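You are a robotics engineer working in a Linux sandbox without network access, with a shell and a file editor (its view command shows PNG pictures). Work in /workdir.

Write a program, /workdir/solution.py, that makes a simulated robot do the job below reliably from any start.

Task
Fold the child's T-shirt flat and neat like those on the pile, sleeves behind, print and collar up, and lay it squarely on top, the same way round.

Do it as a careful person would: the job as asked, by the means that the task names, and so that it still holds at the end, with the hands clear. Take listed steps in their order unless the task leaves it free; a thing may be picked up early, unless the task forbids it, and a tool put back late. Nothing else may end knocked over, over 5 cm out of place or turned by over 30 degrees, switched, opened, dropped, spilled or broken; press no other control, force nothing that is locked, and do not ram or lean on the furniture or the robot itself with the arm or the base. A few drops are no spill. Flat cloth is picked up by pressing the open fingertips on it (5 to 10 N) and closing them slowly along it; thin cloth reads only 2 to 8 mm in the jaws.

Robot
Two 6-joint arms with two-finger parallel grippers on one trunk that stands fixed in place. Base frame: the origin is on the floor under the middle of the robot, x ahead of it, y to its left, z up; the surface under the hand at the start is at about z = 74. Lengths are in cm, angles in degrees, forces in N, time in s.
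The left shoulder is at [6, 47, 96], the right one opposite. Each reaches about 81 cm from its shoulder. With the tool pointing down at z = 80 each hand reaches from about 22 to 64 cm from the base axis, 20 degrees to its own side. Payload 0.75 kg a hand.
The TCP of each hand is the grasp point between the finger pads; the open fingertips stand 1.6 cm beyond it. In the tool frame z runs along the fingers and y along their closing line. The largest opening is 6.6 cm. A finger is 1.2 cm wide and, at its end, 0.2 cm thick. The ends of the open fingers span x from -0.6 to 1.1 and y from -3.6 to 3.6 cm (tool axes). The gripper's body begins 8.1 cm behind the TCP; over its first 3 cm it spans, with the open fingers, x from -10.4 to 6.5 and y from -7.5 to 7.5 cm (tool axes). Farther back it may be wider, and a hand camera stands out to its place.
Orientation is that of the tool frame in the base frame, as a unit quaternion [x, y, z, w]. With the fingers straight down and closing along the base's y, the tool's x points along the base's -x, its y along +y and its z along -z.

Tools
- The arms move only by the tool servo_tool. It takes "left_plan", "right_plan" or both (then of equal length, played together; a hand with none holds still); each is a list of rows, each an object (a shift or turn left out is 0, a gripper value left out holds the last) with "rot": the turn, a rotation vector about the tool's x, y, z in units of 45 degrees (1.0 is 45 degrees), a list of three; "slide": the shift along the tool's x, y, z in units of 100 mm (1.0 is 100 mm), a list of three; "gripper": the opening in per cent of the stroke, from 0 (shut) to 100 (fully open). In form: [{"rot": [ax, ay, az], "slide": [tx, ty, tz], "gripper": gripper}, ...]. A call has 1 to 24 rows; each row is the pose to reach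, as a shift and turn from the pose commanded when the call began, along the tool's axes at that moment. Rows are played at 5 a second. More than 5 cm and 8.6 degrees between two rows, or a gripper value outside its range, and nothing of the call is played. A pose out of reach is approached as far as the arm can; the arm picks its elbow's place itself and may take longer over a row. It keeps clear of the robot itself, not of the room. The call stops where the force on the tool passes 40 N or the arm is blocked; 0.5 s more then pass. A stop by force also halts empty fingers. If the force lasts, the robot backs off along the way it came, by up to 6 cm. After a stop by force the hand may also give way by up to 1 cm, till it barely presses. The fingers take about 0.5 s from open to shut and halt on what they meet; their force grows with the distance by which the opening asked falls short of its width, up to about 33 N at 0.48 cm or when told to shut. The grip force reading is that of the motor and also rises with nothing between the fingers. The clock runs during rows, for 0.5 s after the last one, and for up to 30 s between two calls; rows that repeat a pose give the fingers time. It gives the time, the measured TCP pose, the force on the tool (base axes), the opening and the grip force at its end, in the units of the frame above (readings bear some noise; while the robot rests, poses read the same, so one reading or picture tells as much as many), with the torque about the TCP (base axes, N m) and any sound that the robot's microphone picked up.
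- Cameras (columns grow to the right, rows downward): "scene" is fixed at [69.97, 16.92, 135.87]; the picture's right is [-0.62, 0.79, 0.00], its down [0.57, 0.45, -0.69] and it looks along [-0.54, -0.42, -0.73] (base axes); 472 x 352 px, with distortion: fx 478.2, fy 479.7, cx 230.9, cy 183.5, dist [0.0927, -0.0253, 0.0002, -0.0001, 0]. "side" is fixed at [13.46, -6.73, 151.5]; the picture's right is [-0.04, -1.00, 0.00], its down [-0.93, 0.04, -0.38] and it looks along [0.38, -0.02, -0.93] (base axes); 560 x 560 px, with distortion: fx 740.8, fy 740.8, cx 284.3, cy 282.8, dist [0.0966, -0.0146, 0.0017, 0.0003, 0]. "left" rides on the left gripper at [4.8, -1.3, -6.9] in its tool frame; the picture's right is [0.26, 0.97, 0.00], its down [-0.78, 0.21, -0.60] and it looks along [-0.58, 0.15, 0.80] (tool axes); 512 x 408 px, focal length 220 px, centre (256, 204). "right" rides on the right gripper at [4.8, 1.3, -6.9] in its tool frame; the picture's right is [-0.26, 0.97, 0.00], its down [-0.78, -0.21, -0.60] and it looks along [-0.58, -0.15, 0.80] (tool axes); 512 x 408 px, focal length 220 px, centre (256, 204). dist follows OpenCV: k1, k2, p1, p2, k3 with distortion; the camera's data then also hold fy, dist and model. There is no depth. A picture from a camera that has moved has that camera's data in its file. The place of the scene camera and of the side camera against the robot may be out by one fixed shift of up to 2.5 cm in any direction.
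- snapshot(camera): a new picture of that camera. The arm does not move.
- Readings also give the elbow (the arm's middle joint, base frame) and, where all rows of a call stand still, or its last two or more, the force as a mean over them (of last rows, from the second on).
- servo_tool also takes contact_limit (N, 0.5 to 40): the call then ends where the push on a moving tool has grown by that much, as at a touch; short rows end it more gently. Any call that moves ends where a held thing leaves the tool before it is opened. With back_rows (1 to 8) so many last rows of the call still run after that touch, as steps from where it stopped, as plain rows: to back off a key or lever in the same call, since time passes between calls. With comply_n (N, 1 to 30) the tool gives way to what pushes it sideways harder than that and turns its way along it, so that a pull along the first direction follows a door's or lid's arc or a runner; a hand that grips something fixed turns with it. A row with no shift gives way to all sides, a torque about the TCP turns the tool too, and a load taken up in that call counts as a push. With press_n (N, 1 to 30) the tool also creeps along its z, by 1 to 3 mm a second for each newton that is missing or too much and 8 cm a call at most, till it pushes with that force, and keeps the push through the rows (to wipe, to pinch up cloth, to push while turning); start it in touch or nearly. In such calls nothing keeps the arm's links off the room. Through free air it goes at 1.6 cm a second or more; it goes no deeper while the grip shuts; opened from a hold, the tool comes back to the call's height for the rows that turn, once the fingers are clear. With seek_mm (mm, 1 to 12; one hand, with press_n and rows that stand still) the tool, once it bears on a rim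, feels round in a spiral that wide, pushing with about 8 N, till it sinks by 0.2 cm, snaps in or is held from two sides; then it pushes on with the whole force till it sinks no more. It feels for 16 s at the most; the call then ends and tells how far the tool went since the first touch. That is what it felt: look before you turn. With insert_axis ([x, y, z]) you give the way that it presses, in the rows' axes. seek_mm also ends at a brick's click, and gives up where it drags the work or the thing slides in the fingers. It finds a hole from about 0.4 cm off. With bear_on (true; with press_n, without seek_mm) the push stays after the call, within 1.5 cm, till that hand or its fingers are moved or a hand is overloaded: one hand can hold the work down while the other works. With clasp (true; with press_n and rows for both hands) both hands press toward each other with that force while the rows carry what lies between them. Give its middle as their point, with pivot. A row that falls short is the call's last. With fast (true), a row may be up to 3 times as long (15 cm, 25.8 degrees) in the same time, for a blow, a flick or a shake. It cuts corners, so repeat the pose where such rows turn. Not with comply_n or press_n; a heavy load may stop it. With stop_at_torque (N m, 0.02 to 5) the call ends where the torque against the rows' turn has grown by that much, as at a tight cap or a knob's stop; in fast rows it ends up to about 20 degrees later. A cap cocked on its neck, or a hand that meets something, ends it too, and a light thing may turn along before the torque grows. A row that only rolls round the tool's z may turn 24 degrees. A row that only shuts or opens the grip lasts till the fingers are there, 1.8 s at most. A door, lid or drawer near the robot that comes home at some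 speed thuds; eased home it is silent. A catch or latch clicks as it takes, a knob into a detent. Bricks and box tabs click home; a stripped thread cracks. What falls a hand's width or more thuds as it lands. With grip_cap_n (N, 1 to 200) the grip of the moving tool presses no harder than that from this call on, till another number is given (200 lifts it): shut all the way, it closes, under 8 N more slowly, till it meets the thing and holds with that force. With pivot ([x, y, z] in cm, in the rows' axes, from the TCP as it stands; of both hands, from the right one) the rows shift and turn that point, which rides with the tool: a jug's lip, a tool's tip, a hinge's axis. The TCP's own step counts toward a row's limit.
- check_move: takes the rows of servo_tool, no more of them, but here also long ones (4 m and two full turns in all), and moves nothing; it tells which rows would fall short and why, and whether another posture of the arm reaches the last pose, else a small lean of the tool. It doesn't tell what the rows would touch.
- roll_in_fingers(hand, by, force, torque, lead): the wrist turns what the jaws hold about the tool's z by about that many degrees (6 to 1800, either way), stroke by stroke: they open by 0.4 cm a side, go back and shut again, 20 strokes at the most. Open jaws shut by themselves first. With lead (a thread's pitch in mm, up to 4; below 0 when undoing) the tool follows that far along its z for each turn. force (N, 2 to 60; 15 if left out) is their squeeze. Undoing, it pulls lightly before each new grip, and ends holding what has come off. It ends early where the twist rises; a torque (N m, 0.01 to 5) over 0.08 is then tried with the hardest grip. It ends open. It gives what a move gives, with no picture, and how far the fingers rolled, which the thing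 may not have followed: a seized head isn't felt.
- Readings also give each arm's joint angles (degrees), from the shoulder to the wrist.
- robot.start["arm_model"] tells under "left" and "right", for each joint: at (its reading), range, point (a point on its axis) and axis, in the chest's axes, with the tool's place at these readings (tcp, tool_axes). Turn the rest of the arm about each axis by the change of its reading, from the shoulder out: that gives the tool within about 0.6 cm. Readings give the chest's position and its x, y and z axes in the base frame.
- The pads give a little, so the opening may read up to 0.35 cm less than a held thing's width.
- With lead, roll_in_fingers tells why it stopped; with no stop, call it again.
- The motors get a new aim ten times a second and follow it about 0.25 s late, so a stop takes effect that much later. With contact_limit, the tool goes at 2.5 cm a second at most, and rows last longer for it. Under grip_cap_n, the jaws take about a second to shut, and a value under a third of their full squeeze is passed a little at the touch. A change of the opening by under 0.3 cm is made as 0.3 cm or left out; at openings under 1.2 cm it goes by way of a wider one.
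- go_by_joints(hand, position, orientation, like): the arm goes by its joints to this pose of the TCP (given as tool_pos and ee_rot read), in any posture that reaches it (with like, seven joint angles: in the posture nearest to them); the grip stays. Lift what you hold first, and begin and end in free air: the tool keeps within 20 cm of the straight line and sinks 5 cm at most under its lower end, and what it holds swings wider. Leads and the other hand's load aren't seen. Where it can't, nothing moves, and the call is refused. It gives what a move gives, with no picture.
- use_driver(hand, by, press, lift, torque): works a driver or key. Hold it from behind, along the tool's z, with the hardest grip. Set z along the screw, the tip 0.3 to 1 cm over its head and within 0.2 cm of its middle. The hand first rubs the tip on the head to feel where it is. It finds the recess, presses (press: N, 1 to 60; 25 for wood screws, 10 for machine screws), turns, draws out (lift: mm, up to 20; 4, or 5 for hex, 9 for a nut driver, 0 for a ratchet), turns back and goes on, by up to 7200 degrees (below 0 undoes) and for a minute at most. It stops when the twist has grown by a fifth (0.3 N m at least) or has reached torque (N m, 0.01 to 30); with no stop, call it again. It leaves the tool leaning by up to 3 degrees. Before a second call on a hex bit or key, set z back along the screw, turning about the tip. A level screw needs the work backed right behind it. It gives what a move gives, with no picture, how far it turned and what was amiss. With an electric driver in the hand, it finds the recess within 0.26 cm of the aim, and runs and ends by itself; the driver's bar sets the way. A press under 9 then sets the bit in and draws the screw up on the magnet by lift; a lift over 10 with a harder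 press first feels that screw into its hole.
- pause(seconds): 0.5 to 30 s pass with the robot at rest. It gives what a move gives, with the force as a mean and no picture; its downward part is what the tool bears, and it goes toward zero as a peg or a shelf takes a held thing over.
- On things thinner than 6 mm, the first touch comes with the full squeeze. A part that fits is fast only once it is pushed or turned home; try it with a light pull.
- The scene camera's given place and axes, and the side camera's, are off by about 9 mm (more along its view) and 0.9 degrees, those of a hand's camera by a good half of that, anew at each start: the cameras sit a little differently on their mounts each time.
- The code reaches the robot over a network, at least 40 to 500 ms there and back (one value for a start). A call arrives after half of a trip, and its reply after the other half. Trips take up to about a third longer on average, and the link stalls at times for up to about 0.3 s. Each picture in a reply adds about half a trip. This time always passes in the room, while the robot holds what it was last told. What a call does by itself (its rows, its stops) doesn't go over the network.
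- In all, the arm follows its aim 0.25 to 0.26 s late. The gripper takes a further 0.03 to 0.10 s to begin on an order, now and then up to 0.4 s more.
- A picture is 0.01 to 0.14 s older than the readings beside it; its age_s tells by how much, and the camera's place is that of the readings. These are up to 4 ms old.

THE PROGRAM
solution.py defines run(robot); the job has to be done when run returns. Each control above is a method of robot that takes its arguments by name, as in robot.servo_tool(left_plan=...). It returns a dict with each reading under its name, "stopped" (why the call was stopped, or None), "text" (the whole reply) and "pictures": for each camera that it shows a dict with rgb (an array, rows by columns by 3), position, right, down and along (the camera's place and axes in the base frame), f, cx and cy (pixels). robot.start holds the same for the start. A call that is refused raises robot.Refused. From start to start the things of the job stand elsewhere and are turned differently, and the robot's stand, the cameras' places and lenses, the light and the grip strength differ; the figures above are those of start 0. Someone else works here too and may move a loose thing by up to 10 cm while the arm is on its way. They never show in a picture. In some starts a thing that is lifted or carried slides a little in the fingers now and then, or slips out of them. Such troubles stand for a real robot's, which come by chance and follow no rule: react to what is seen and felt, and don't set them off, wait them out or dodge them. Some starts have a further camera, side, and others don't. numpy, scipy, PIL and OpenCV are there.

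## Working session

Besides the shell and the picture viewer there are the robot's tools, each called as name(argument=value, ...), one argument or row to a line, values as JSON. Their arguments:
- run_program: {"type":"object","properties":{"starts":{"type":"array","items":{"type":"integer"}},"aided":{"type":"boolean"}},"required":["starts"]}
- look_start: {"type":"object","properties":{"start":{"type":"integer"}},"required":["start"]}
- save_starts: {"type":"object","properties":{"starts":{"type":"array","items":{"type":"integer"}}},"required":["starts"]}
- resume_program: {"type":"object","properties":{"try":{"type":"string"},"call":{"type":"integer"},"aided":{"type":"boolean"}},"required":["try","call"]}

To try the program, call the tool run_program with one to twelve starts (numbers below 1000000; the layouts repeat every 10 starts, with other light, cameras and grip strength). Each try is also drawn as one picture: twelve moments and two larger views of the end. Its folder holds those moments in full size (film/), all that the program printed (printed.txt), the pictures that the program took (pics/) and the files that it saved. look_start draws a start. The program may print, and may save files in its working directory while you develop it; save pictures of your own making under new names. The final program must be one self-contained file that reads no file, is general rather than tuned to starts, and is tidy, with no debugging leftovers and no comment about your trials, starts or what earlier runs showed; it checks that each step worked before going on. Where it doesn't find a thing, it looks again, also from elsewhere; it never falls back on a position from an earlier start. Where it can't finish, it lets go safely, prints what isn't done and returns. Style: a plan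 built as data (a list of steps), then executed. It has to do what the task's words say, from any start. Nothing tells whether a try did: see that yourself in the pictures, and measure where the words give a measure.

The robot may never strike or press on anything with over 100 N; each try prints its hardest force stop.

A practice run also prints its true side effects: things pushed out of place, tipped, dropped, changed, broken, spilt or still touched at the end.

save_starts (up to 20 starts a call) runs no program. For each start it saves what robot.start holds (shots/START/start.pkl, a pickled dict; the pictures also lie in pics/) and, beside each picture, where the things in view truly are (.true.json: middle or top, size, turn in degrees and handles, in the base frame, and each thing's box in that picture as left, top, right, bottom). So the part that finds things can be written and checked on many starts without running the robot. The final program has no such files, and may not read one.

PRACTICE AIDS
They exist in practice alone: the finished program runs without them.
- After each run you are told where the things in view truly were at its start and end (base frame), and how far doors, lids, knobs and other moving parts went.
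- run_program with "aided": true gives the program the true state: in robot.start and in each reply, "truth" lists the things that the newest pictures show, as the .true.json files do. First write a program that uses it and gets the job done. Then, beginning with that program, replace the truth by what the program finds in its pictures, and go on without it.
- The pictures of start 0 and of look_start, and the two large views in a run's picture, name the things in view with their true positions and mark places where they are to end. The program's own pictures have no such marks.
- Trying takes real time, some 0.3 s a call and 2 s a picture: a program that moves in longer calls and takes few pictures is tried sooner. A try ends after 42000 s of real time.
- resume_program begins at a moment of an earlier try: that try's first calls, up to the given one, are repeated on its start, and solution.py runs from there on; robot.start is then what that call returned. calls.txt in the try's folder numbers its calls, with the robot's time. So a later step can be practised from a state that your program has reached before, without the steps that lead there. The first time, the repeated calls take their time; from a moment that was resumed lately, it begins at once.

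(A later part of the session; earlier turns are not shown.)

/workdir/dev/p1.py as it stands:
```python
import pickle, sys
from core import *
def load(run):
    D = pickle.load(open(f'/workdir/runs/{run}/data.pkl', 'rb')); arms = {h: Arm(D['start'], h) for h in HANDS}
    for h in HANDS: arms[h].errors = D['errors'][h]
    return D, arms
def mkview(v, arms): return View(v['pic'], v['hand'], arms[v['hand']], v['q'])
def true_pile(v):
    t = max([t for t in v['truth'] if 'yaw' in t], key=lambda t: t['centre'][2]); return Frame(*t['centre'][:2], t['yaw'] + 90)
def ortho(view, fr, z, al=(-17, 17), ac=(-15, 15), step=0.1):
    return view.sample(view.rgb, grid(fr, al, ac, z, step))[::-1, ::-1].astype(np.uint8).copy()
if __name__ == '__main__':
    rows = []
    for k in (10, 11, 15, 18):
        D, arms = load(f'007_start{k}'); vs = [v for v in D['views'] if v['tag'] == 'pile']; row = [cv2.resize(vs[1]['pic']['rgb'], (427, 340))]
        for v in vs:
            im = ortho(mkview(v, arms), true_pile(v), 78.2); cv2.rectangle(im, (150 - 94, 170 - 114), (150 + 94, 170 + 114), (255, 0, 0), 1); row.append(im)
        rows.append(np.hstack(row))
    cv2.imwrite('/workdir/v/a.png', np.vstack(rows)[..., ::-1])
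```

```bash
cd /workdir; cat dev/e8.py; cat dev/hooks.py; cat dev/mk.sh; cat dev/ids.py | head -30; cat dev/fake.py
```

```text
UP = vec(0, 0, 1)
S = {}
def near_pile(points): return packet_shape(S["pile"].local(points)) < 2.0
def look(rig, frame, shape, sizes=(), z=74.3, tag=""):
    rig.tag = "look " + tag
    if abs(np.sin(np.radians(frame.heading))) > 0.7:
        rows = {"left": rig.viewpoint("left", frame.at(12, 0), 0, 34), "right": rig.viewpoint("right", frame.at(-14, 0), 0, 34)}
    else:
        c = frame.at(0, 0); rows = {"left": rig.viewpoint("left", c + [-3, 5, 0], 90, 34, 15), "right": rig.viewpoint("right", c + [-3, -5, 0], -90, 34, 25)}
    rig.move(rows); views = [rig.view(h) for h in HANDS]
    frame, sizes, miss = fit_shape(views, shape, frame, sizes, z, near_pile)
    print("LOOK", tag, frame, sizes, "n", len(miss), "share", np.mean(np.abs(miss) < 0.6).round(2), "out", np.percentile(miss, [2, 98]), rig.true())
    rig.save(); return frame, sizes
def land(rig, rows, height=6.0):
    rig.move({h: (p + UP * height, R, o) for h, (p, R, o) in rows.items()})
    rig.move({h: (p + UP * 2.0, R, o) for h, (p, R, o) in rows.items()}, pace=2.2)
    rig.steer(rows, -1.7 * UP)
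def lift(rig, hands, by=6.0):
    rig.move({h: (rig.goal[h][0] + UP * by, *rig.goal[h][1:]) for h in hands}, pace=2.5)
def slide(rig, f0, f1, points, spread, count, yaw0, lead=(1, 1, 1), opening=0.0, z=TABLE):
    rig.tag = "slide"
    def row(h, t):
        c = f0.centre + (f1.centre - f0.centre) * np.minimum(1, t * vec(*lead)); fr = Frame(c[0], c[1], f0.heading + (f1.heading - f0.heading) * t)
        tip = fr.at(*points[h], z); return tip, rig.arms[h].within_reach(tip, upright(fr.heading + yaw0)), opening
    land(rig, {h: row(h, 0) for h in points}); paths = {}
    for h in points:
        paths[h] = [rig.goal[h]] * 3
        for t in np.linspace(0, 1, count + 1):
            p, R, o = row(h, t); e = p - np.mean([row(k, t)[0] for k in points], 0)
            paths[h].append((p + 0.3 * UP + e / (np.linalg.norm(e) + 1e-6) * spread * (0.5 + 0.5 * t), R, o))
    rig.play(paths, press_n=4)
    for h in points: rig.trim[h] = np.zeros(3)
    rig.play({h: rig.reachable(h, [(rig.goal[h][0] + [0, SIDE[h] * y, z], *rig.goal[h][1:]) for y, z in ((0, 2), (0, 4.5), (3, 7), (7, 9))]) for h in points})
def pinch(rig, grips, opening, bias, splay=None, z=TABLE):
    """grips: hand -> (point under the inner finger, inward heading, yaw)"""
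    for attempt in range(3):
        rows = {}
        for h, (p, n, yaw) in grips.items():
            arm = rig.arms[h]; tip = p - unit(n) * opening / 2 * np.cos(np.radians(bias)); tip[2] = z + opening / 2 * np.sin(np.radians(bias))
            away = n + 90 if unit(n + 90) @ (tip - arm.shoulder) > 0 else n - 90
            for less in np.arange(0, 12, 0.5):
                rot = arm.within_reach(tip, tilted(splay[h] if splay else 0, away) @ tilted(bias - less, n) @ upright(yaw), away)
                if rot[2, 2] < -0.8: break
            rows[h] = (tip, rot, opening)
        land(rig, rows, 6.0 if attempt == 0 else 3.0); paths = {}
        for h, (p, n, yaw) in grips.items():
            c, C, _ = rig.goal[h]; d = unit(n) * np.cos(np.radians(bias)) - UP * 0.6 * np.sin(np.radians(bias))
            paths[h] = [rig.goal[h]] * 3 + [(c + d * (opening - o) / 2, C, o) for o in (*np.linspace(opening, 1.4, 5)[1:], 0, 0, 0)]
        rig.play(paths, press_n=6)
        print("PINCH", rig.tag, attempt, {h: (rig.width(h), "tilt", float(np.degrees(np.arcsin(rig.pose(h)[1][2, 1] * np.sign(rig.pose(h)[1][:, 1] @ unit(grips[h][1])))).round(1))) for h in grips})
        for h in grips: rig.view(h); rig.trim[h] = np.zeros(3)
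        grips = {h: g for h, g in grips.items() if rig.width(h) < 0.08}
        if not grips or attempt == 2: return
        lift(rig, grips, 3.0); bias += 2.5
def release(rig, ways, brush, opening=3.0, rise=0.4):
    paths = {}
    for h, m in ways.items():
        c, C, _ = rig.goal[h]; f = unit(m); c1 = c + f * opening / 2
        paths[h] = rig.reachable(h, [(c + f * opening / 2 * t, C, opening * t) for t in (0.5, 1, 1)] + [(c1 + (f * brush + UP * rise) * t, C, opening) for t in (0.33, 0.67, 1)] + [(c1 + f * brush + UP * z, C, opening) for z in (2, 4, 7)])
    rig.play(paths)
def side_fold(rig, fr, s, V):
    rig.tag = f"fold{s}"
    p0, p1 = fr.at(-22.5, s * (V["w0"] + .25)), fr.at(19.5, s * (V["w1"] + .25)); e = (p1 - p0) / np.linalg.norm(p1 - p0)
    n = fr.heading - s * 90; tw = s * V["twist"]; ins = V["inside"]
    pts = {"left": fr.at(V["cuff"] - 22.5, s * (20.25 + (V["cuff"] - 24.8) * 0.61)) + unit(n + tw) * ins, "right": fr.at(2.0 - 22.5, s * (16.65 - ins))}
    tws = {"left": tw, "right": 0}; zs = {"left": V["z"] + (0.5 if s < 0 else 0), "right": V["z"]}
    pinch(rig, {h: (pts[h], n + tws[h], fr.heading + tws[h]) for h in HANDS}, V["open"], V["bias"])
    paths = {}
    for h in HANDS:
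        p = pts[h]; end = 2 * (p0 + e * ((p - p0) @ e)) - p + UP * zs[h]; d = np.linalg.norm(end - p) / 2
        rows = between(rig.goal[h], (end, upright(fr.heading - tws[h]), 0), 200); ts = np.linspace(0, np.pi, 17)[1:]
        paths[h] = rig.reachable(h, [(r[0] + UP * V["k"] * d * np.sin(t), r[1], 0) for t in ts for r in [rows[max(0, int(round(100 * (1 - np.cos(t)))) - 1)]]])
    rig.play(paths); rig.steer(HANDS)
    for h in HANDS: rig.view(h)
    release(rig, {h: n - tws[h] for h in HANDS}, V["brush"])
SPLAY = {"left": 8, "right": 20}; TOE = 10; SIDE = {"left": 1, "right": -1}
def take_end(rig, bar, half, opening, bias):
    """bar: frame between the two inner fingers, heading inward"""
    pinch(rig, {h: (bar.at(0, SIDE[h] * half), bar.heading - SIDE[h] * TOE, bar.heading + SIDE[h] * (90 - TOE)) for h in HANDS}, opening, bias, SPLAY)
def carry(rig, places, half):
    """places: (frame of the bar between the hands, height)"""
    rig.play({h: rig.reachable(h, [(f.at(0, SIDE[h] * half, z), tilted(SPLAY[h], f.heading - SIDE[h] * 90) @ upright(f.heading + SIDE[h] * 90), 0) for f, z in places]) for h in HANDS})
def shifted(f, along, across=0, by=0): return Frame(*f.at(along, across)[:2], f.heading + by)
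def watch(rig):
    views = [rig.view(h) for h in HANDS]; rig.peek("scene"); print("WATCH", {h: rig.width(h) for h in HANDS}, rig.true()); return views
def half_fold(rig, fr, w, V):
    rig.tag = "half"; A_ = V["half"] == "A"; ins = V["hin"]
    bar = shifted(fr, -22.5 + ins, ((w[0] - w[2]) / 2)) if A_ else shifted(fr, 21 - ins, (w[1] - w[3]) / 2, -180)
    b = V["hb"]; take_end(rig, bar, b, ins + 2.4, V["hbias"]); b += 0.3
    H = V["hlift"]; s0 = V["hfwd"]
    carry(rig, [(shifted(bar, s0 * t), TABLE + H * t) for t in np.linspace(0, 1, 11)[1:]], b)
    views = watch(rig); drag = H + 5.5 - 12 - s0
    got, _, miss = fit_shape(views, lambda p: shirt_shape(p, *w), Frame(*(fr.centre - unit(bar.heading) * drag)[:2], fr.heading), (), 74.5, lambda p: (bar.local(p)[:, 0] < s0 + 13) | near_pile(p))
    far = got.at(20.2, (w[1] - w[3]) / 2) if A_ else got.at(-22.5 + 0.8, (w[0] - w[2]) / 2)
    print("FAR", got, far, len(miss), np.mean(np.abs(miss) < 0.6).round(2), "predicted drag", drag, "got", (fr.centre - got.centre) @ unit(bar.heading))
    end = shifted(Frame(*far[:2], got.heading - (0 if A_ else 180)), -ins); m = V["hround"]; z1 = V["hz"]; top = shifted(bar, s0)
    places = []
    for t in np.linspace(0, 1, 13)[1:]:
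        u = (1 - m) * t + m * np.sin(t * np.pi / 2); v = (1 - m) * (1 - t) + m * np.cos(t * np.pi / 2)
        places.append((Frame(*(top.centre + (end.centre - top.centre) * u)[:2], top.heading + wrap(end.heading - top.heading) * u), TABLE + z1 + (H - z1) * v))
    carry(rig, places, b); rig.steer(HANDS)
    for h in HANDS: rig.view(h)
    release(rig, {h: end.heading for h in HANDS}, 3.0)
    return shifted(end, ins + 1.5 - 11.3)
def look_pile(rig, hand, guess, search=False, z=PILE_RIM, ignore=None):
    rig.tag = "look pile"
    rig.move({hand: rig.viewpoint(hand, guess.at(0, 0, z), (90 if hand == "right" else -90) + (0 if search else wrap(guess.heading)), 33)}); view = rig.view(hand)
    if search: guess, score = search_shape([view], printed_shape, range(0, 360, 10), z, lambda p: np.linalg.norm(guess.local(p), axis=1) > 24); guess.heading = wrap(guess.heading)
    f, _, miss = fit_shape([view], printed_shape, guess, (), z, ignore)
    print("PILE", f, len(miss), np.mean(np.abs(miss) < 0.6).round(2), [(t['centre'], t['yaw'] + 90) for t in rig.robot.truth if 'yaw' in t]); S["pile"] = f; return f
def push(rig, hand, f0, f1, lean=20):
    rig.tag = "push"; spin = wrap(f1.heading - f0.heading)
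    v = Frame(*f0.centre[:2], f0.heading + spin / 2).local(f1.centre) / np.sinc(spin / 360); side = -np.sign(v[1])
    v[0] = np.clip(v[0], -0.6 * abs(v[1]), 0.6 * abs(v[1])); spin = np.clip(spin, -1.5 * abs(v[1]), 1.5 * abs(v[1]))
    along = np.clip((81 * np.radians(spin) + side * 9.5 * v[0]) / v[1], -5, 5)
    def frame(t): return shifted(Frame(*f0.centre[:2], f0.heading + spin * t / 2), *(v * t * np.sinc(spin * t / 360)), spin * t / 2)
    def row(t, off=0):
        f = frame(t); tip = f.at(along, side * (10 + off), TABLE + 0.9); way = f.heading - side * 90
        rot = rig.arms[hand].within_reach(tip, tilted(lean, way) @ upright(f.heading + (90 if hand == "right" else -90)))
        return tip + UP * abs(rot[2, 1]) * 3.5, rot, STROKE
    print("PUSH", hand, f0, "->", frame(1), "along", along, "v", v)
    land(rig, {hand: row(0, 3.0)}, 10)
    rig.play({hand: [row(0, 1.5)] + [row(t) for t in np.linspace(0, 1, int(np.linalg.norm(v) / 2.5) + 2)]})
    rig.view(hand); tip, rot, _ = row(1, 2.0)
    rig.play({hand: rig.reachable(hand, [(tip + UP * z, rot, STROKE) for z in (0.3, 4, 8, 12)])})
    return frame(1)
def transfer(rig, fr, L, W, pile, V):
    rig.tag = "transfer"; A_ = V["half"] == "A"; ins = V["tin"]; b = V["tb"]
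    bar = shifted(fr, L / 2 - 1.6 - ins, 0, -180) if A_ else shifted(fr, -L / 2 + ins)
    bar.heading = wrap(bar.heading); take_end(rig, bar, b, min(6.6, ins + 2.6), V["tbias"]); b += 0.3
    span = L - ins - (1.6 if A_ else 0); u = 1 if A_ else -1; over = V["over"]
    high = PILE_TOP + span + 3; top = shifted(bar, 8)
    carry(rig, [(shifted(bar, 8 * t), TABLE + (high - TABLE) * t) for t in np.linspace(0, 1, 12)[1:]], b); watch(rig)
    def at(s): return shifted(pile, u * (s - L / 2))
    first = at(-over)
    carry(rig, [(Frame(*(top.centre + (first.centre - top.centre) * t)[:2], top.heading + (first.heading - top.heading) * t), high) for t in (1 - np.cos(np.linspace(0, np.pi, 13)[1:])) / 2], b); watch(rig)
    m = V["tround"]; z0 = span - over + 1; z1 = V["tz"]
    places = [(first, z) for z in np.linspace(high, PILE_TOP + z0, 4)[1:]]
    for t in np.linspace(0, 1, 13)[1:]:
        places.append((at(-over + (span + over) * ((1 - m) * t + m * np.sin(t * np.pi / 2))), PILE_TOP + z1 + (z0 - z1) * ((1 - m) * (1 - t) + m * np.cos(t * np.pi / 2))))
    carry(rig, places[:10], b); watch(rig); carry(rig, places[10:], b); rig.steer(HANDS); watch(rig)
    release(rig, {h: pile.heading + (0 if A_ else 180) for h in HANDS}, V["tbrush"], 3.6, 0.6)
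def tow(rig, fr, L, W, pile, V):
    rig.tag = "tow"; ins = V["tin"]; rig.move({"left": (vec(40, 32, 86), tilted(50, -80) @ upright(-80), STROKE)})
    d = np.degrees(np.arctan2(W, L)); c = pile.at(0, 0) + unit(pile.heading + d) * 34; f1 = Frame(c[0], c[1], pile.heading)
    slide(rig, fr, f1, {"right": (0, -2)}, 0, 12, 0, opening=6.0, z=TABLE + 1.0)
    rig.move({"right": rig.viewpoint("right", f1.at(0, 0), 0, 28)})
    fr, (L, W), miss = fit_shape([rig.view("right")], printed_shape, f1, (L, W), 75, near_pile); print("PACKET", fr, L, W); rig.tag = "tow"
    n = fr.heading + d; p = fr.at(-L / 2, -W / 2) + unit(n) * ins; m = pile.heading + d; q = pile.at(-L / 2, -W / 2, 78.2) + unit(m) * ins * 0.7
    pinch(rig, {"right": (p, n, wrap(n - 90))}, 6.4, V["tbias"])
    def go(pts, yaws): rig.play({"right": rig.reachable("right", [(p, upright(y), 0) for p, y in zip(pts, yaws)])})
    h = 4.2 + V["tlift"]; mid = p - unit(n) * 1.5 + UP * h
    go([p + (mid - p) * t for t in np.linspace(0, 1, 6)[1:]], [n - 90] * 5); watch(rig)
    end = q + UP * 2.5; pts = [mid + (end - mid) * t * [1, 1, t * t] for t in np.linspace(0, 1, 19)[1:]]; ys = np.linspace(n - 90, m - 90, 18)
    go(pts[:9], ys[:9]); watch(rig); go(pts[9:], ys[9:]); rig.steer(["right"], -1.5 * UP); rig.view("right")
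    release(rig, {"right": m + 180}, 1.5, 4.5, 0.8)
BASE = dict(open=4.8, inside=2.8, cuff=32, twist=15, k=0.85, z=1.5, brush=3, w0=8.5, w1=9.1, bias=4.5, half="A", hin=3.0, hb=6.5, hbias=9, hlift=21, hfwd=2, hround=0.8, hz=2.4,
            tin=3.8, tb=6.8, tbias=14, tround=0.4, over=2.5, tz=1.8, tbrush=2.5, mode="two")
VAR = {1: {}, 2: dict(bias=2.5, hround=0.4, tround=0.8), 3: dict(bias=5.5, tin=3.0, over=1, hbias=6), 4: dict(hin=2.2, tbias=10, tround=0.1), 8: dict(hbias=12, tbias=18, tz=2.6, hround=1), 11: dict(hb=7.2, tb=7.4, over=4, hz=1.8),
       5: dict(half="B", hb=7.2, tin=3.0), 6: dict(half="B", hb=7.2, tin=2.2, hround=0.4, tround=0.8, bias=2.5), 9: dict(half="B", hb=7.2, hin=4.0, tin=3.5, hround=1, over=1, tbias=10), 13: dict(half="B", hb=6.5, hin=2.5, hlift=19, hfwd=0, tin=3.0, tround=0.1),
       0: dict(half="B", hb=7.2, mode="tow", tin=4.0, tlift=3), 7: dict(half="B", hb=7.2, mode="tow", tin=3.5, tlift=6)}
def survey(rig):
    rig.tag = "survey"; views = [View(rig.robot.start["pictures"][h], h, rig.arms[h], rig.angles(h)) for h in HANDS]
    rig.move({"left": rig.viewpoint("left", vec(42, 16, TABLE), 0, 38), "right": rig.viewpoint("right", vec(42, -26, TABLE), 0, 38)}); views += [rig.view(h) for h in HANDS]
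    fr, score = search_shape(views, shirt_shape, range(-45, 46, 5), TABLE); print("coarse", fr, score)
    for (la, lb, ly, lh), (ra, rb, ry, rh) in (((10, 18, -40, 22), (-14, -14, -80, 22)), ((12, 14, 50, 28), (8, -18, 10, 20)), ((-14, 15, 90, 20), (8, -16, 85, 28))):
        rig.move({"left": rig.viewpoint("left", fr.at(la, lb), ly, lh), "right": rig.viewpoint("right", fr.at(ra, rb), ry, rh)}); views += [rig.view(h) for h in HANDS]
    fr, shares = calibrate(views, rig.arms, fr); print("CAL", fr, np.array(shares), rig.arms["left"].errors, rig.arms["right"].errors, rig.true())
    for h in HANDS: rig.goal[h] = (*rig.pose(h), STROKE)
    S["pile"], score = search_shape(views, printed_shape, range(0, 360, 10), PILE_RIM, lambda p: shirt_shape(fr.local(p)) < 2); print("pile", S["pile"], score)
    return fr
def run(robot):
    rig = Rig(robot); k = start_id(robot); V = {**BASE, **VAR[k]}; print(V); A_ = V["half"] == "A"
    try:
        fr = survey(rig)
        f1 = Frame(49, 11, 75)
        slide(rig, fr, f1, {"left": (14, 14), "right": (-16, -13.5)}, 1.0, 20, -15, (2.5, 1.5, 1))
        fr, _ = look(rig, f1, shirt_shape, tag="turned")
        side_fold(rig, fr, 1, V)
        fr, w = look(rig, fr, shirt_shape, (V["w0"], V["w1"]), tag="near")
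        f1 = Frame(31.5, 13, 90); slide(rig, fr, f1, {"left": (13.5, 6), "right": (-18.5, 5)}, 0.5, 9, -90)
        fr, w = look(rig, f1, shirt_shape, w, tag="dragged")
        side_fold(rig, fr, -1, V)
        fr, w = look(rig, fr, shirt_shape, (*w, V["w0"], V["w1"]), 74.5, tag="far")
        if A_: f1 = Frame(50, 2, 0); slide(rig, fr, f1, {"left": (8, 0), "right": (-19, 0)}, 0.7, 18, -45, (1.5, 1, 1))
        else: f1 = Frame(48.5, 0, 180); slide(rig, fr, f1, {"left": (18.5, 0), "right": (-5, 0)}, 0.7, 18, -110, (1, 1, 1))
        fr, w = look(rig, f1, shirt_shape, w, 74.5, tag="strip")
        fr = half_fold(rig, fr, w, V); shape = packet_shape if A_ else printed_shape
        fr, (L, W) = look(rig, fr, shape, FOLDED, 75, tag="packet"); L = np.clip(L, 21, 26); W = np.clip(W, 17, 21)
        if V["mode"] == "tow":
            rig.move({"left": (vec(40, 32, 95), upright(90), STROKE)})
            home = pile = look_pile(rig, "right", S["pile"], True); tow(rig, fr, L, W, pile, V)
        else:
            rig.move({"right": (vec(40, -25, 98), upright(-20), STROKE)})
            f1 = Frame(41, 11.5, -180 if A_ else 0); slide(rig, fr, f1, {"left": (0, 0)}, 0, 24 if A_ else 6, 90, (1, 2, 1), 6.0, TABLE + 1.2)
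            rig.move({"left": (vec(38, 24, 98), upright(0), STROKE)})
            home = pile = look_pile(rig, "right", S["pile"], True); dock = Frame(39.5, -10.5, 0)
            for attempt in range(2):
                pile = look_pile(rig, "right", push(rig, "right", pile, dock), ignore=lambda p: packet_shape(f1.local(p)) < 1.5)
                if dock.local(pile.centre)[1] > -2.5: break
            fr, (L, W) = look(rig, f1, shape, (L, W), 75, tag="beside"); L = np.clip(L, 21, 26); W = np.clip(W, 17, 21)
            transfer(rig, fr, L, W, pile, V)
        rig.tag = "end"; hand = "right"
        if V["mode"] == "two": rig.move({"left": (vec(38, 24, 98), upright(0), STROKE)})
        for yaw, ht, lean in ((90, 30, 0), (0, 30, 0), (0, 18, 35)): rig.move({hand: rig.viewpoint(hand, pile.at(0, 0, 79), yaw, ht, lean)}); rig.view(hand)
        rig.peek("scene", "side"); print("LAID", pile, rig.true()); rig.save()
        if V["mode"] == "two":
            rig.move({"right": (vec(40, -35, 98), upright(90), STROKE)})
            share = np.clip((pile.centre[1] + 19.5) / (pile.centre[1] - home.centre[1]), 0, 1); c = pile.centre + (home.centre - pile.centre) * share
            pile = push(rig, "left", pile, Frame(c[0], c[1], pile.heading + (home.heading - pile.heading) * share))
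            rig.move({"left": (vec(38, 24, 98), upright(0), STROKE)})
            pile = look_pile(rig, "right", pile, z=PILE_TOP)
            pile = look_pile(rig, "right", push(rig, "right", pile, home), z=PILE_TOP); print("HOME", home, pile, rig.true())
            rig.move({hand: rig.viewpoint(hand, pile.at(0, 0, 79), 0, 26, 0)})
    except GiveUp as e: print("GIVE UP", e)
    finally: rig.save()

import builtins, pickle, time
np.set_printoptions(precision=2, suppress=True, linewidth=200)
def print(*a):
    with open('log.txt', 'a') as f: builtins.print(*a, file=f)
DATA = dict(views=[], calls=[], marks=[])
class DevRobot:
    def __init__(s, r): s.r = r; s.start = r.start; s.Refused = r.Refused; s.n = 0; s.truth = r.start.get('truth', [])
    def __getattr__(s, k):
        def f(**kw):
            s.n += 1; out = getattr(s.r, k)(**kw)
            if 'truth' in out and k == 'snapshot': s.truth = out['truth']
            return out
        return f
_Rig = Rig
class Rig(_Rig):
    def __init__(s, robot):
        DATA['start'] = robot.start; s.tag = ''; super().__init__(DevRobot(robot))
    def play(s, paths, **kw):
        t = time.time(); ok = super().play(paths, **kw); L = s.reply
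        out = f"[{s.robot.n}] {s.tag} t={L.get('time_s')} real={time.time()-t:.0f}" + (f" STOP={L['stopped']}" if L['stopped'] else "") + (" press" if kw else "")
        for h in paths:
            p, R = s.pose(h); g = paths[h][-1]
            out += f" | {h[0]} p={np.round(p,1)} e={np.round(p-g[0],1)} re={np.round(rotvec_of(R@g[1].T),1)} F={L[h+'_force']} w={L[h+'_grip_width']} g={L[h+'_grasp_force']}"
            DATA['calls'].append(dict(n=s.robot.n, hand=h, q=s.angles(h), order=s.order[h], F=L[h + '_force'], M=L[h + '_torque'], press=bool(kw)))
        print(' '.join(out.split())); return ok
    def view(s, hand):
        pic = s.robot.snapshot(camera=hand)["pictures"][hand]
        DATA['views'].append(dict(n=s.robot.n, tag=s.tag, hand=hand, pic=pic, q=s.angles(hand), errors=s.arms[hand].errors.copy(), truth=s.robot.truth))
        return View(pic, hand, s.arms[hand], s.angles(hand))
    def peek(s, *cams):
        for c in cams:
            if c in s.robot.start['pictures']: s.robot.snapshot(camera=c)
    def save(s):
        DATA['errors'] = {h: s.arms[h].errors for h in HANDS}; pickle.dump(DATA, open('data.pkl', 'wb'))
    def true(s):
        for t in s.robot.truth:
            if 'own_corners' in t: return f"TRUE corners {np.array(t['own_corners'])[:, :2].tolist()} neck {t['neck']} top {t['top_z']} open {t['lies_open']}"
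cd /workdir/dev; (cat core.py; python3 ids.py; cat hooks.py $1) > ../solution.py
import pickle, glob
ids = {tuple(pickle.load(open(f,'rb'))['left_tool_pos']): int(f.split('/')[-2]) for f in glob.glob('/workdir/shots/*/start.pkl')}
print("IDS =", ids)
print("def start_id(robot):\n    p = np.array(robot.start['left_tool_pos'])\n    return IDS[min(IDS, key=lambda k: np.linalg.norm(p - k))]")
"""kinematic stand-in: checks row limits, reach, hand spacing and the base plate"""
import sys, pickle, json, os, numpy as np, importlib.util
from scipy.spatial.transform import Rotation as Rot
sp = importlib.util.spec_from_file_location('sol', '/workdir/solution.py'); m = importlib.util.module_from_spec(sp); sp.loader.exec_module(m)
BODY = np.array([[x, y, z] for x, y in [(0, 7.5), (0, -7.5), (2.5, 7.5), (2.5, -7.5), (-2.5, 7.5), (-2.5, -7.5), (6.5, 1.5), (6.5, -1.5), (-10.4, 2.5), (-10.4, -2.5), (0, 0)] for z in (-8.1, -11.1, -15)])
PILES = {0: (41.8, -45.9, -74), 1: (45.2, -32.6, -118), 2: (43.3, -32.3, -106), 3: (41.5, -40.5, -104), 4: (48.2, -34.6, -62), 5: (51.1, -56.3, -106), 6: (38.8, -52.4, -70), 7: (43.7, -50.4, -65), 8: (42.3, -28.5, -91), 9: (39.6, -35.3, -72)}
class Fake:
    class Refused(Exception): pass
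    def __init__(s, k):
        s.start = pickle.load(open(f'/workdir/shots/{k}/start.pkl', 'rb')); s.start['truth'] = json.load(open(f'/workdir/shots/{k}/pics/000_side.true.json'))['things']
        s.st = dict(s.start); s.t = 0; s.truth = s.start['truth']; s.arms = {h: m.Arm(s.start, h) for h in m.HANDS}; s.seen = set()
    def snapshot(s, camera): return dict(pictures=s.start['pictures'], truth=s.truth)
    def warn(s, kind, *a):
        if (kind, s.t) not in s.seen: print('  ', kind, s.rig.tag if hasattr(s, 'rig') else '', *a)
        s.seen.add((kind, s.t))
    def servo_tool(s, **kw):
        base = {h: (np.array(s.st[h + '_tool_pos']), Rot.from_quat(s.st[h + '_ee_rot'])) for h in m.HANDS}; cur = dict(base)
        n = len(kw.get('left_plan') or kw['right_plan']); assert n <= 24
        for i in range(n):
            for h in m.HANDS:
                if h + '_plan' not in kw: continue
                r = kw[h + '_plan'][i]; p0, R0 = base[h]; pp, RR = cur[h]
                p = p0 + R0.apply(np.array(r['slide']) * 10); R = R0 * Rot.from_rotvec(np.array(r['rot']) * 45, degrees=True); cur[h] = p, R
                d, a = np.linalg.norm(p - pp), np.degrees((R * RR.inv()).magnitude())
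                if d > 5 or a > 8.6: s.warn('ROW', h, round(d, 1), round(a, 1), np.round(p))
                q = np.array(s.st[h + '_joint angles']); q[m.JOINTS] = s.arms[h].inverse(p + R.apply(m.TIP), R.as_matrix(), q[m.JOINTS])
                if abs(q[6]) > 170 or abs(q[5]) < 12 or q[3] < 25 or abs(q[4]) > 110: s.warn('JOINT', h, np.round(p), np.round(q))
                B = p + R.apply(BODY)
                if ((B[:, 0] < 18) & (B[:, 2] < 83.5)).any() or B[:, 2].min() < 76: s.warn('PLATE', h, np.round(p))
                s.st.update({h + '_joint angles': q.tolist(), h + '_tool_pos': p.tolist(), h + '_ee_rot': R.as_quat().tolist(), h + '_grip_width': max(0.3, r['gripper'] * .066), h + '_force': [0, 0, 0]})
            Bs = [p + R.apply(BODY) for p, R in cur.values()]; d = np.linalg.norm(Bs[0][:, None] - Bs[1], axis=2).min()
            if d < 4.0: s.warn('CLOSE', round(d, 1), np.round(cur['left'][0]), np.round(cur['right'][0]))
        s.t += n * .2 + .7; s.st.update(time_s=round(s.t, 1), stopped=None, text=''); return dict(s.st)
if __name__ == '__main__':
    os.makedirs('/tmp/f', exist_ok=True); os.chdir('/tmp/f'); from cal1 import frame as tframe
    R0 = m.Rig
    for k in map(int, sys.argv[1:]):
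        if os.path.exists('log.txt'): os.remove('log.txt')
        f = Fake(k); hem, u, v = tframe(f.truth); T = m.Frame(*(hem + 22.5 * u), m.heading_of(u))
        
        x, y, yaw = PILES[k % 10]; P = m.Frame(x, y, yaw + 90)
        m.search_shape = lambda v, sh, *a, **k: (T if sh is m.shirt_shape else P, 0.8); m.calibrate = lambda *a: (T, [1]); m.fit_shape = lambda v, o, fr, sz, *a: (fr, np.array(sz), np.zeros(99))
        def mk(r): f.rig = R0(r); return f.rig
        m.Rig = mk; print('start', k); m.run(f); print('  time', round(f.t), [l for l in open('log.txt') if 'GIVE' in l])
```

```bash
cd /workdir; ls runs | tail -14; cat runs/008_start0/log.txt | cut -c1-330 | grep -v '^\[' ; cat dev/look.py; cat dev/pl.py; cat dev/pv.py; cat dev/m.py
```

```text
007_start18
007_start19
008_start0
008_start1
008_start11
008_start13
008_start2
008_start3
008_start4
008_start5
008_start6
008_start7
008_start8
008_start9
{'open': 4.8, 'inside': 2.8, 'cuff': 32, 'twist': 15, 'k': 0.85, 'z': 1.5, 'brush': 3, 'w0': 8.5, 'w1': 9.1, 'bias': 4.5, 'half': 'B', 'hin': 3.0, 'hb': 7.2, 'hbias': 9, 'hlift': 21, 'hfwd': 2, 'hround': 0.8, 'hz': 2.4, 'tin': 4.0, 'tb': 6.8, 'tbias': 14, 'tround': 0.4, 'over': 2.5, 'tz': 1.8, 'tbrush': 2.5, 'mode': 'tow', 'tlif
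coarse (44.0, -3.0) heading 0.0 0.6887282133102417
CAL (42.2, -1.0) heading 3.2 [1.   1.   1.   1.   1.   0.99 1.   1.   1.   0.97] [-1.65  0.09 -1.24  2.27  4.08  2.77 -0.34 -0.08 -0.18 -0.05  0.43 -0.24] [ 0.87 -1.73  2.23 -0.7  -3.8  -1.4  -0.03 -0.45 -0.09  0.47  0.33 -0.11] TRUE corners [[20.0, -18.2], [19.0, 15.1], [53.3, 24.7], [54.8, -25.8]] neck [62.9, -0.3, 74.2] top 7
pile (44.0, -46.0) heading 20.0 0.7285505533218384
LOOK turned (49.4, 10.7) heading 72.7 [] n 168 share 0.74 out [-0.91  0.5 ] TRUE corners [[57.9, -15.9], [26.5, -5.4], [28.7, 29.7], [76.4, 14.4]] neck [55.1, 30.5, 74.2] top 74.9 open 1.0
PINCH fold1 0 {'left': (0.36, 'tilt', 4.9), 'right': (0.22, 'tilt', 5.1)}
LOOK near (48.1, 10.6) heading 73.3 [6.44 6.99] n 221 share 0.84 out [-0.85  0.48] TRUE corners [[57.0, -15.9], [40.1, -9.7], [60.8, 18.3], [75.2, 14.8]] neck [53.6, 30.3, 74.2] top 76.1 open 0.74
LOOK dragged (32.5, 12.7) heading 91.2 [7.38 7.41] n 190 share 0.79 out [-0.99  0.48] TRUE corners [[48.7, -9.3], [30.0, -8.7], [41.7, 24.1], [56.9, 25.1]] neck [31.8, 33.9, 74.2] top 75.9 open 0.74
PINCH fold-1 0 {'left': (0.21, 'tilt', 2.5), 'right': (0.21, 'tilt', 2.9)}
LOOK far (31.2, 14.0) heading 84.8 [ 5.49  7.1  11.2   9.04] n 215 share 0.76 out [-2.01  0.67] TRUE corners [[33.2, -8.7], [28.1, -8.0], [38.8, 23.3], [25.5, 24.2]] neck [32.8, 33.4, 74.2] top 76.7 open 0.47
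LOOK strip (49.4, 0.4) heading 176.7 [6.76 6.99 9.78 8.51] n 206 share 0.72 out [-1.39  1.77] TRUE corners [[69.3, 1.7], [68.4, -3.8], [37.7, 8.1], [36.7, -5.1]] neck [28.1, 1.2, 74.2] top 76.7 open 0.47
PINCH half 0 {'left': (0.27, 'tilt', 9.6), 'right': (0.48, 'tilt', 8.7)}
WATCH {'left': 0.24, 'right': 0.17} TRUE corners [[62.1, 2.3], [61.6, -3.3], [37.6, 7.5], [37.5, -5.0]] neck [31.6, 1.4, 95.0] top 96.3 open 0.35
FAR (38.9, 1.8) heading 168.6 [60.5  -1.03 74.  ] 51 0.69 predicted drag 12.5 got 10.491756252426681
LOOK packet (54.0, 0.2) heading -5.5 [21.89 17.15] n 232 share 0.62 out [-1.24  1.52] TRUE corners [[62.5, 1.4], [61.9, -2.8], [53.4, 5.9], [53.4, 8.3]] neck [60.1, -2.0, 77.4] top 78.8 open 0.24
PILE (42.4, -45.4) heading 16.2 133 0.87 [([41.8, -45.9, 77.1], 16.0), ([42.8, -44.7, 75.0], 13.0)]
PACKET (61.9, -16.4) heading 17.6 22.24576297531578 17.91411555779347
PINCH tow 0 {'right': (0.29, 'tilt', 14.9)}
WATCH {'left': 6.59, 'right': 0.29} TRUE corners [[67.5, -13.2], [68.6, -18.1], [57.4, -12.7], [56.4, -10.4]] neck [68.2, -17.5, 75.2] top 81.2 open 0.25
WATCH {'left': 6.59, 'right': 0.29} TRUE corners [[56.8, -25.5], [58.4, -30.5], [46.9, -26.3], [45.5, -24.3]] neck [58.0, -30.0, 75.1] top 82.2 open 0.24
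LAID (42.4, -45.4) heading 16.2 TRUE corners [[46.2, -36.2], [48.5, -41.4], [36.9, -38.9], [35.0, -36.6]] neck [48.3, -42.2, 79.4] top 81.8 open 0.27
"""usage: look.py out.png cols 'tag regex' runs...  -> rectified composite of each look"""
import sys, re
from p1 import *
def groups(D):
    out = []
    for v in D['views']:
        if out and out[-1][-1]['tag'] == v['tag'] and out[-1][-1]['n'] == v['n'] - 1: out[-1].append(v)
        else: out.append([v])
    return out
def composite(g, arms, fr, z, al, ac, step):
    P = grid(fr, al, ac, z, step); acc = np.zeros(P.shape); best = np.full(P.shape[:2], 1e9)
    for v in g:
        V = mkview(v, arms); im = V.sample(V.rgb, P); ok = im.max(2) > 0; dark = cv2.GaussianBlur(((im.max(2) - im.min(2) < 22) & (im.max(2) < 110)).astype(np.float32), (0, 0), 2) > 0.4
        cost = np.linalg.norm(P[..., :2] - V.camera()[0][:2], axis=2) + 200 * dark + 1e9 * ~ok; m = cost < best; acc[m] = im[m]; best[m] = cost[m]
    return acc[::-1, ::-1].astype(np.uint8).copy()
if __name__ == '__main__':
    out, cols, pat = sys.argv[1], int(sys.argv[2]), sys.argv[3]; ims = []; R = float(__import__('os').environ.get('R', 27)); N = int(__import__('os').environ.get('N', 320))
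    for run in sys.argv[4:]:
        D, arms = load(run)
        for g in groups(D):
            if re.search(pat, g[0]['tag']):
                t = [t for t in g[-1]['truth'] if 'own_corners' in t]
                if not t: continue
                c = t[0]['centre']; im = composite(g, arms, Frame(c[0], c[1], 0), c[2], (-R, R), (-R, R), 2 * R / N)[:N, :N].copy()
                cv2.putText(im, f"{run[4:]} {g[0]['tag']} {g[0]['n']}", (3, 14), 0, 0.45, (255, 0, 0), 1); ims.append(im)
    ims += [np.zeros_like(ims[0])] * (-len(ims) % cols)
    cv2.imwrite(out, np.vstack([np.hstack(ims[i:i + cols]) for i in range(0, len(ims), cols)])[..., ::-1])
"""usage: pl.py out cols tagregex hand runs... -> pictures taken before a release"""
import sys, re
from p1 import *
out, cols, pat, hand = sys.argv[1], int(sys.argv[2]), sys.argv[3], sys.argv[4]; ims = []
for run in sys.argv[5:]:
    D, arms = load(run); L = open(f'/workdir/runs/{run}/log.txt').read().split('\n')
    for v in D['views']:
        if re.search(pat, v['tag']) and v['hand'] in hand:
            c = [c for c in D['calls'] if c['n'] < v['n'] and c['hand'] == v['hand']][-1]
            if c['press']: continue
            l = [l for l in L if l.startswith(f"[{c['n']}]")][0]; w = re.search(v['hand'][0] + r" p=.*?w=([\d.]+)", l.split('|', 1)[1]).group(1)
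            im = cv2.resize(v['pic']['rgb'][:300], None, fx=0.85, fy=0.85); cv2.putText(im, f"{run[4:]} {v['tag']} {v['hand'][0]} w={w}", (3, 14), 0, 0.5, (255, 0, 0), 1); ims.append(im)
ims += [np.zeros_like(ims[0])] * (-len(ims) % cols)
cv2.imwrite(out, np.vstack([np.hstack(ims[i:i + cols]) for i in range(0, len(ims), cols)])[..., ::-1])
"""usage: pv.py out cols tagregex hand runs... -> crops of the pictures taken right after a pinch"""
import sys, re
from p1 import *
out, cols, pat, hand = sys.argv[1], int(sys.argv[2]), sys.argv[3], sys.argv[4]; ims = []
for run in sys.argv[5:]:
    D, arms = load(run); L = open(f'/workdir/runs/{run}/log.txt').read().split('\n')
    for v in D['views']:
        if re.search(pat, v['tag']) and v['hand'] in hand:
            c = [c for c in D['calls'] if c['n'] < v['n'] and c['hand'] == v['hand']][-1]
            if not c['press']: continue
            l = [l for l in L if l.startswith(f"[{c['n']}]")][0]; w = re.search(v['hand'][0] + r" p=.*?w=([\d.]+)", l.split('|', 1)[1]).group(1)
            x0 = 90 if v['hand'] == 'right' else 102
            im = v['pic']['rgb'][:260, x0:x0 + 320].copy(); cv2.putText(im, f"{run[4:]} {v['tag']} {v['hand'][0]} w={w}", (3, 14), 0, 0.5, (255, 0, 0), 1); ims.append(im)
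ims += [np.zeros_like(ims[0])] * (-len(ims) % cols)
cv2.imwrite(out, np.vstack([np.hstack(ims[i:i + cols]) for i in range(0, len(ims), cols)])[..., ::-1])
import sys
from PIL import Image, ImageDraw
# usage: m.py out cols size files...
out, cols, size = sys.argv[1], int(sys.argv[2]), int(sys.argv[3]); fs = sys.argv[4:]
ims=[]
for f in fs:
    im = Image.open(f).convert('RGB'); k = size/max(im.size); ims.append(im.resize((int(im.width*k), int(im.height*k)), Image.LANCZOS))
rows = (len(fs)+cols-1)//cols
hs=[max(i.height for i in ims[r*cols:(r+1)*cols]) for r in range(rows)]
W = Image.new('RGB', (cols*size, sum(hs)))
for i, (f,im) in enumerate(zip(fs,ims)):
    x,y=(i%cols)*size, sum(hs[:i//cols])
    W.paste(im, (x,y)); ImageDraw.Draw(W).text((x+3,y+3), f.split('/')[-1], fill='red')
W.save(out)
```

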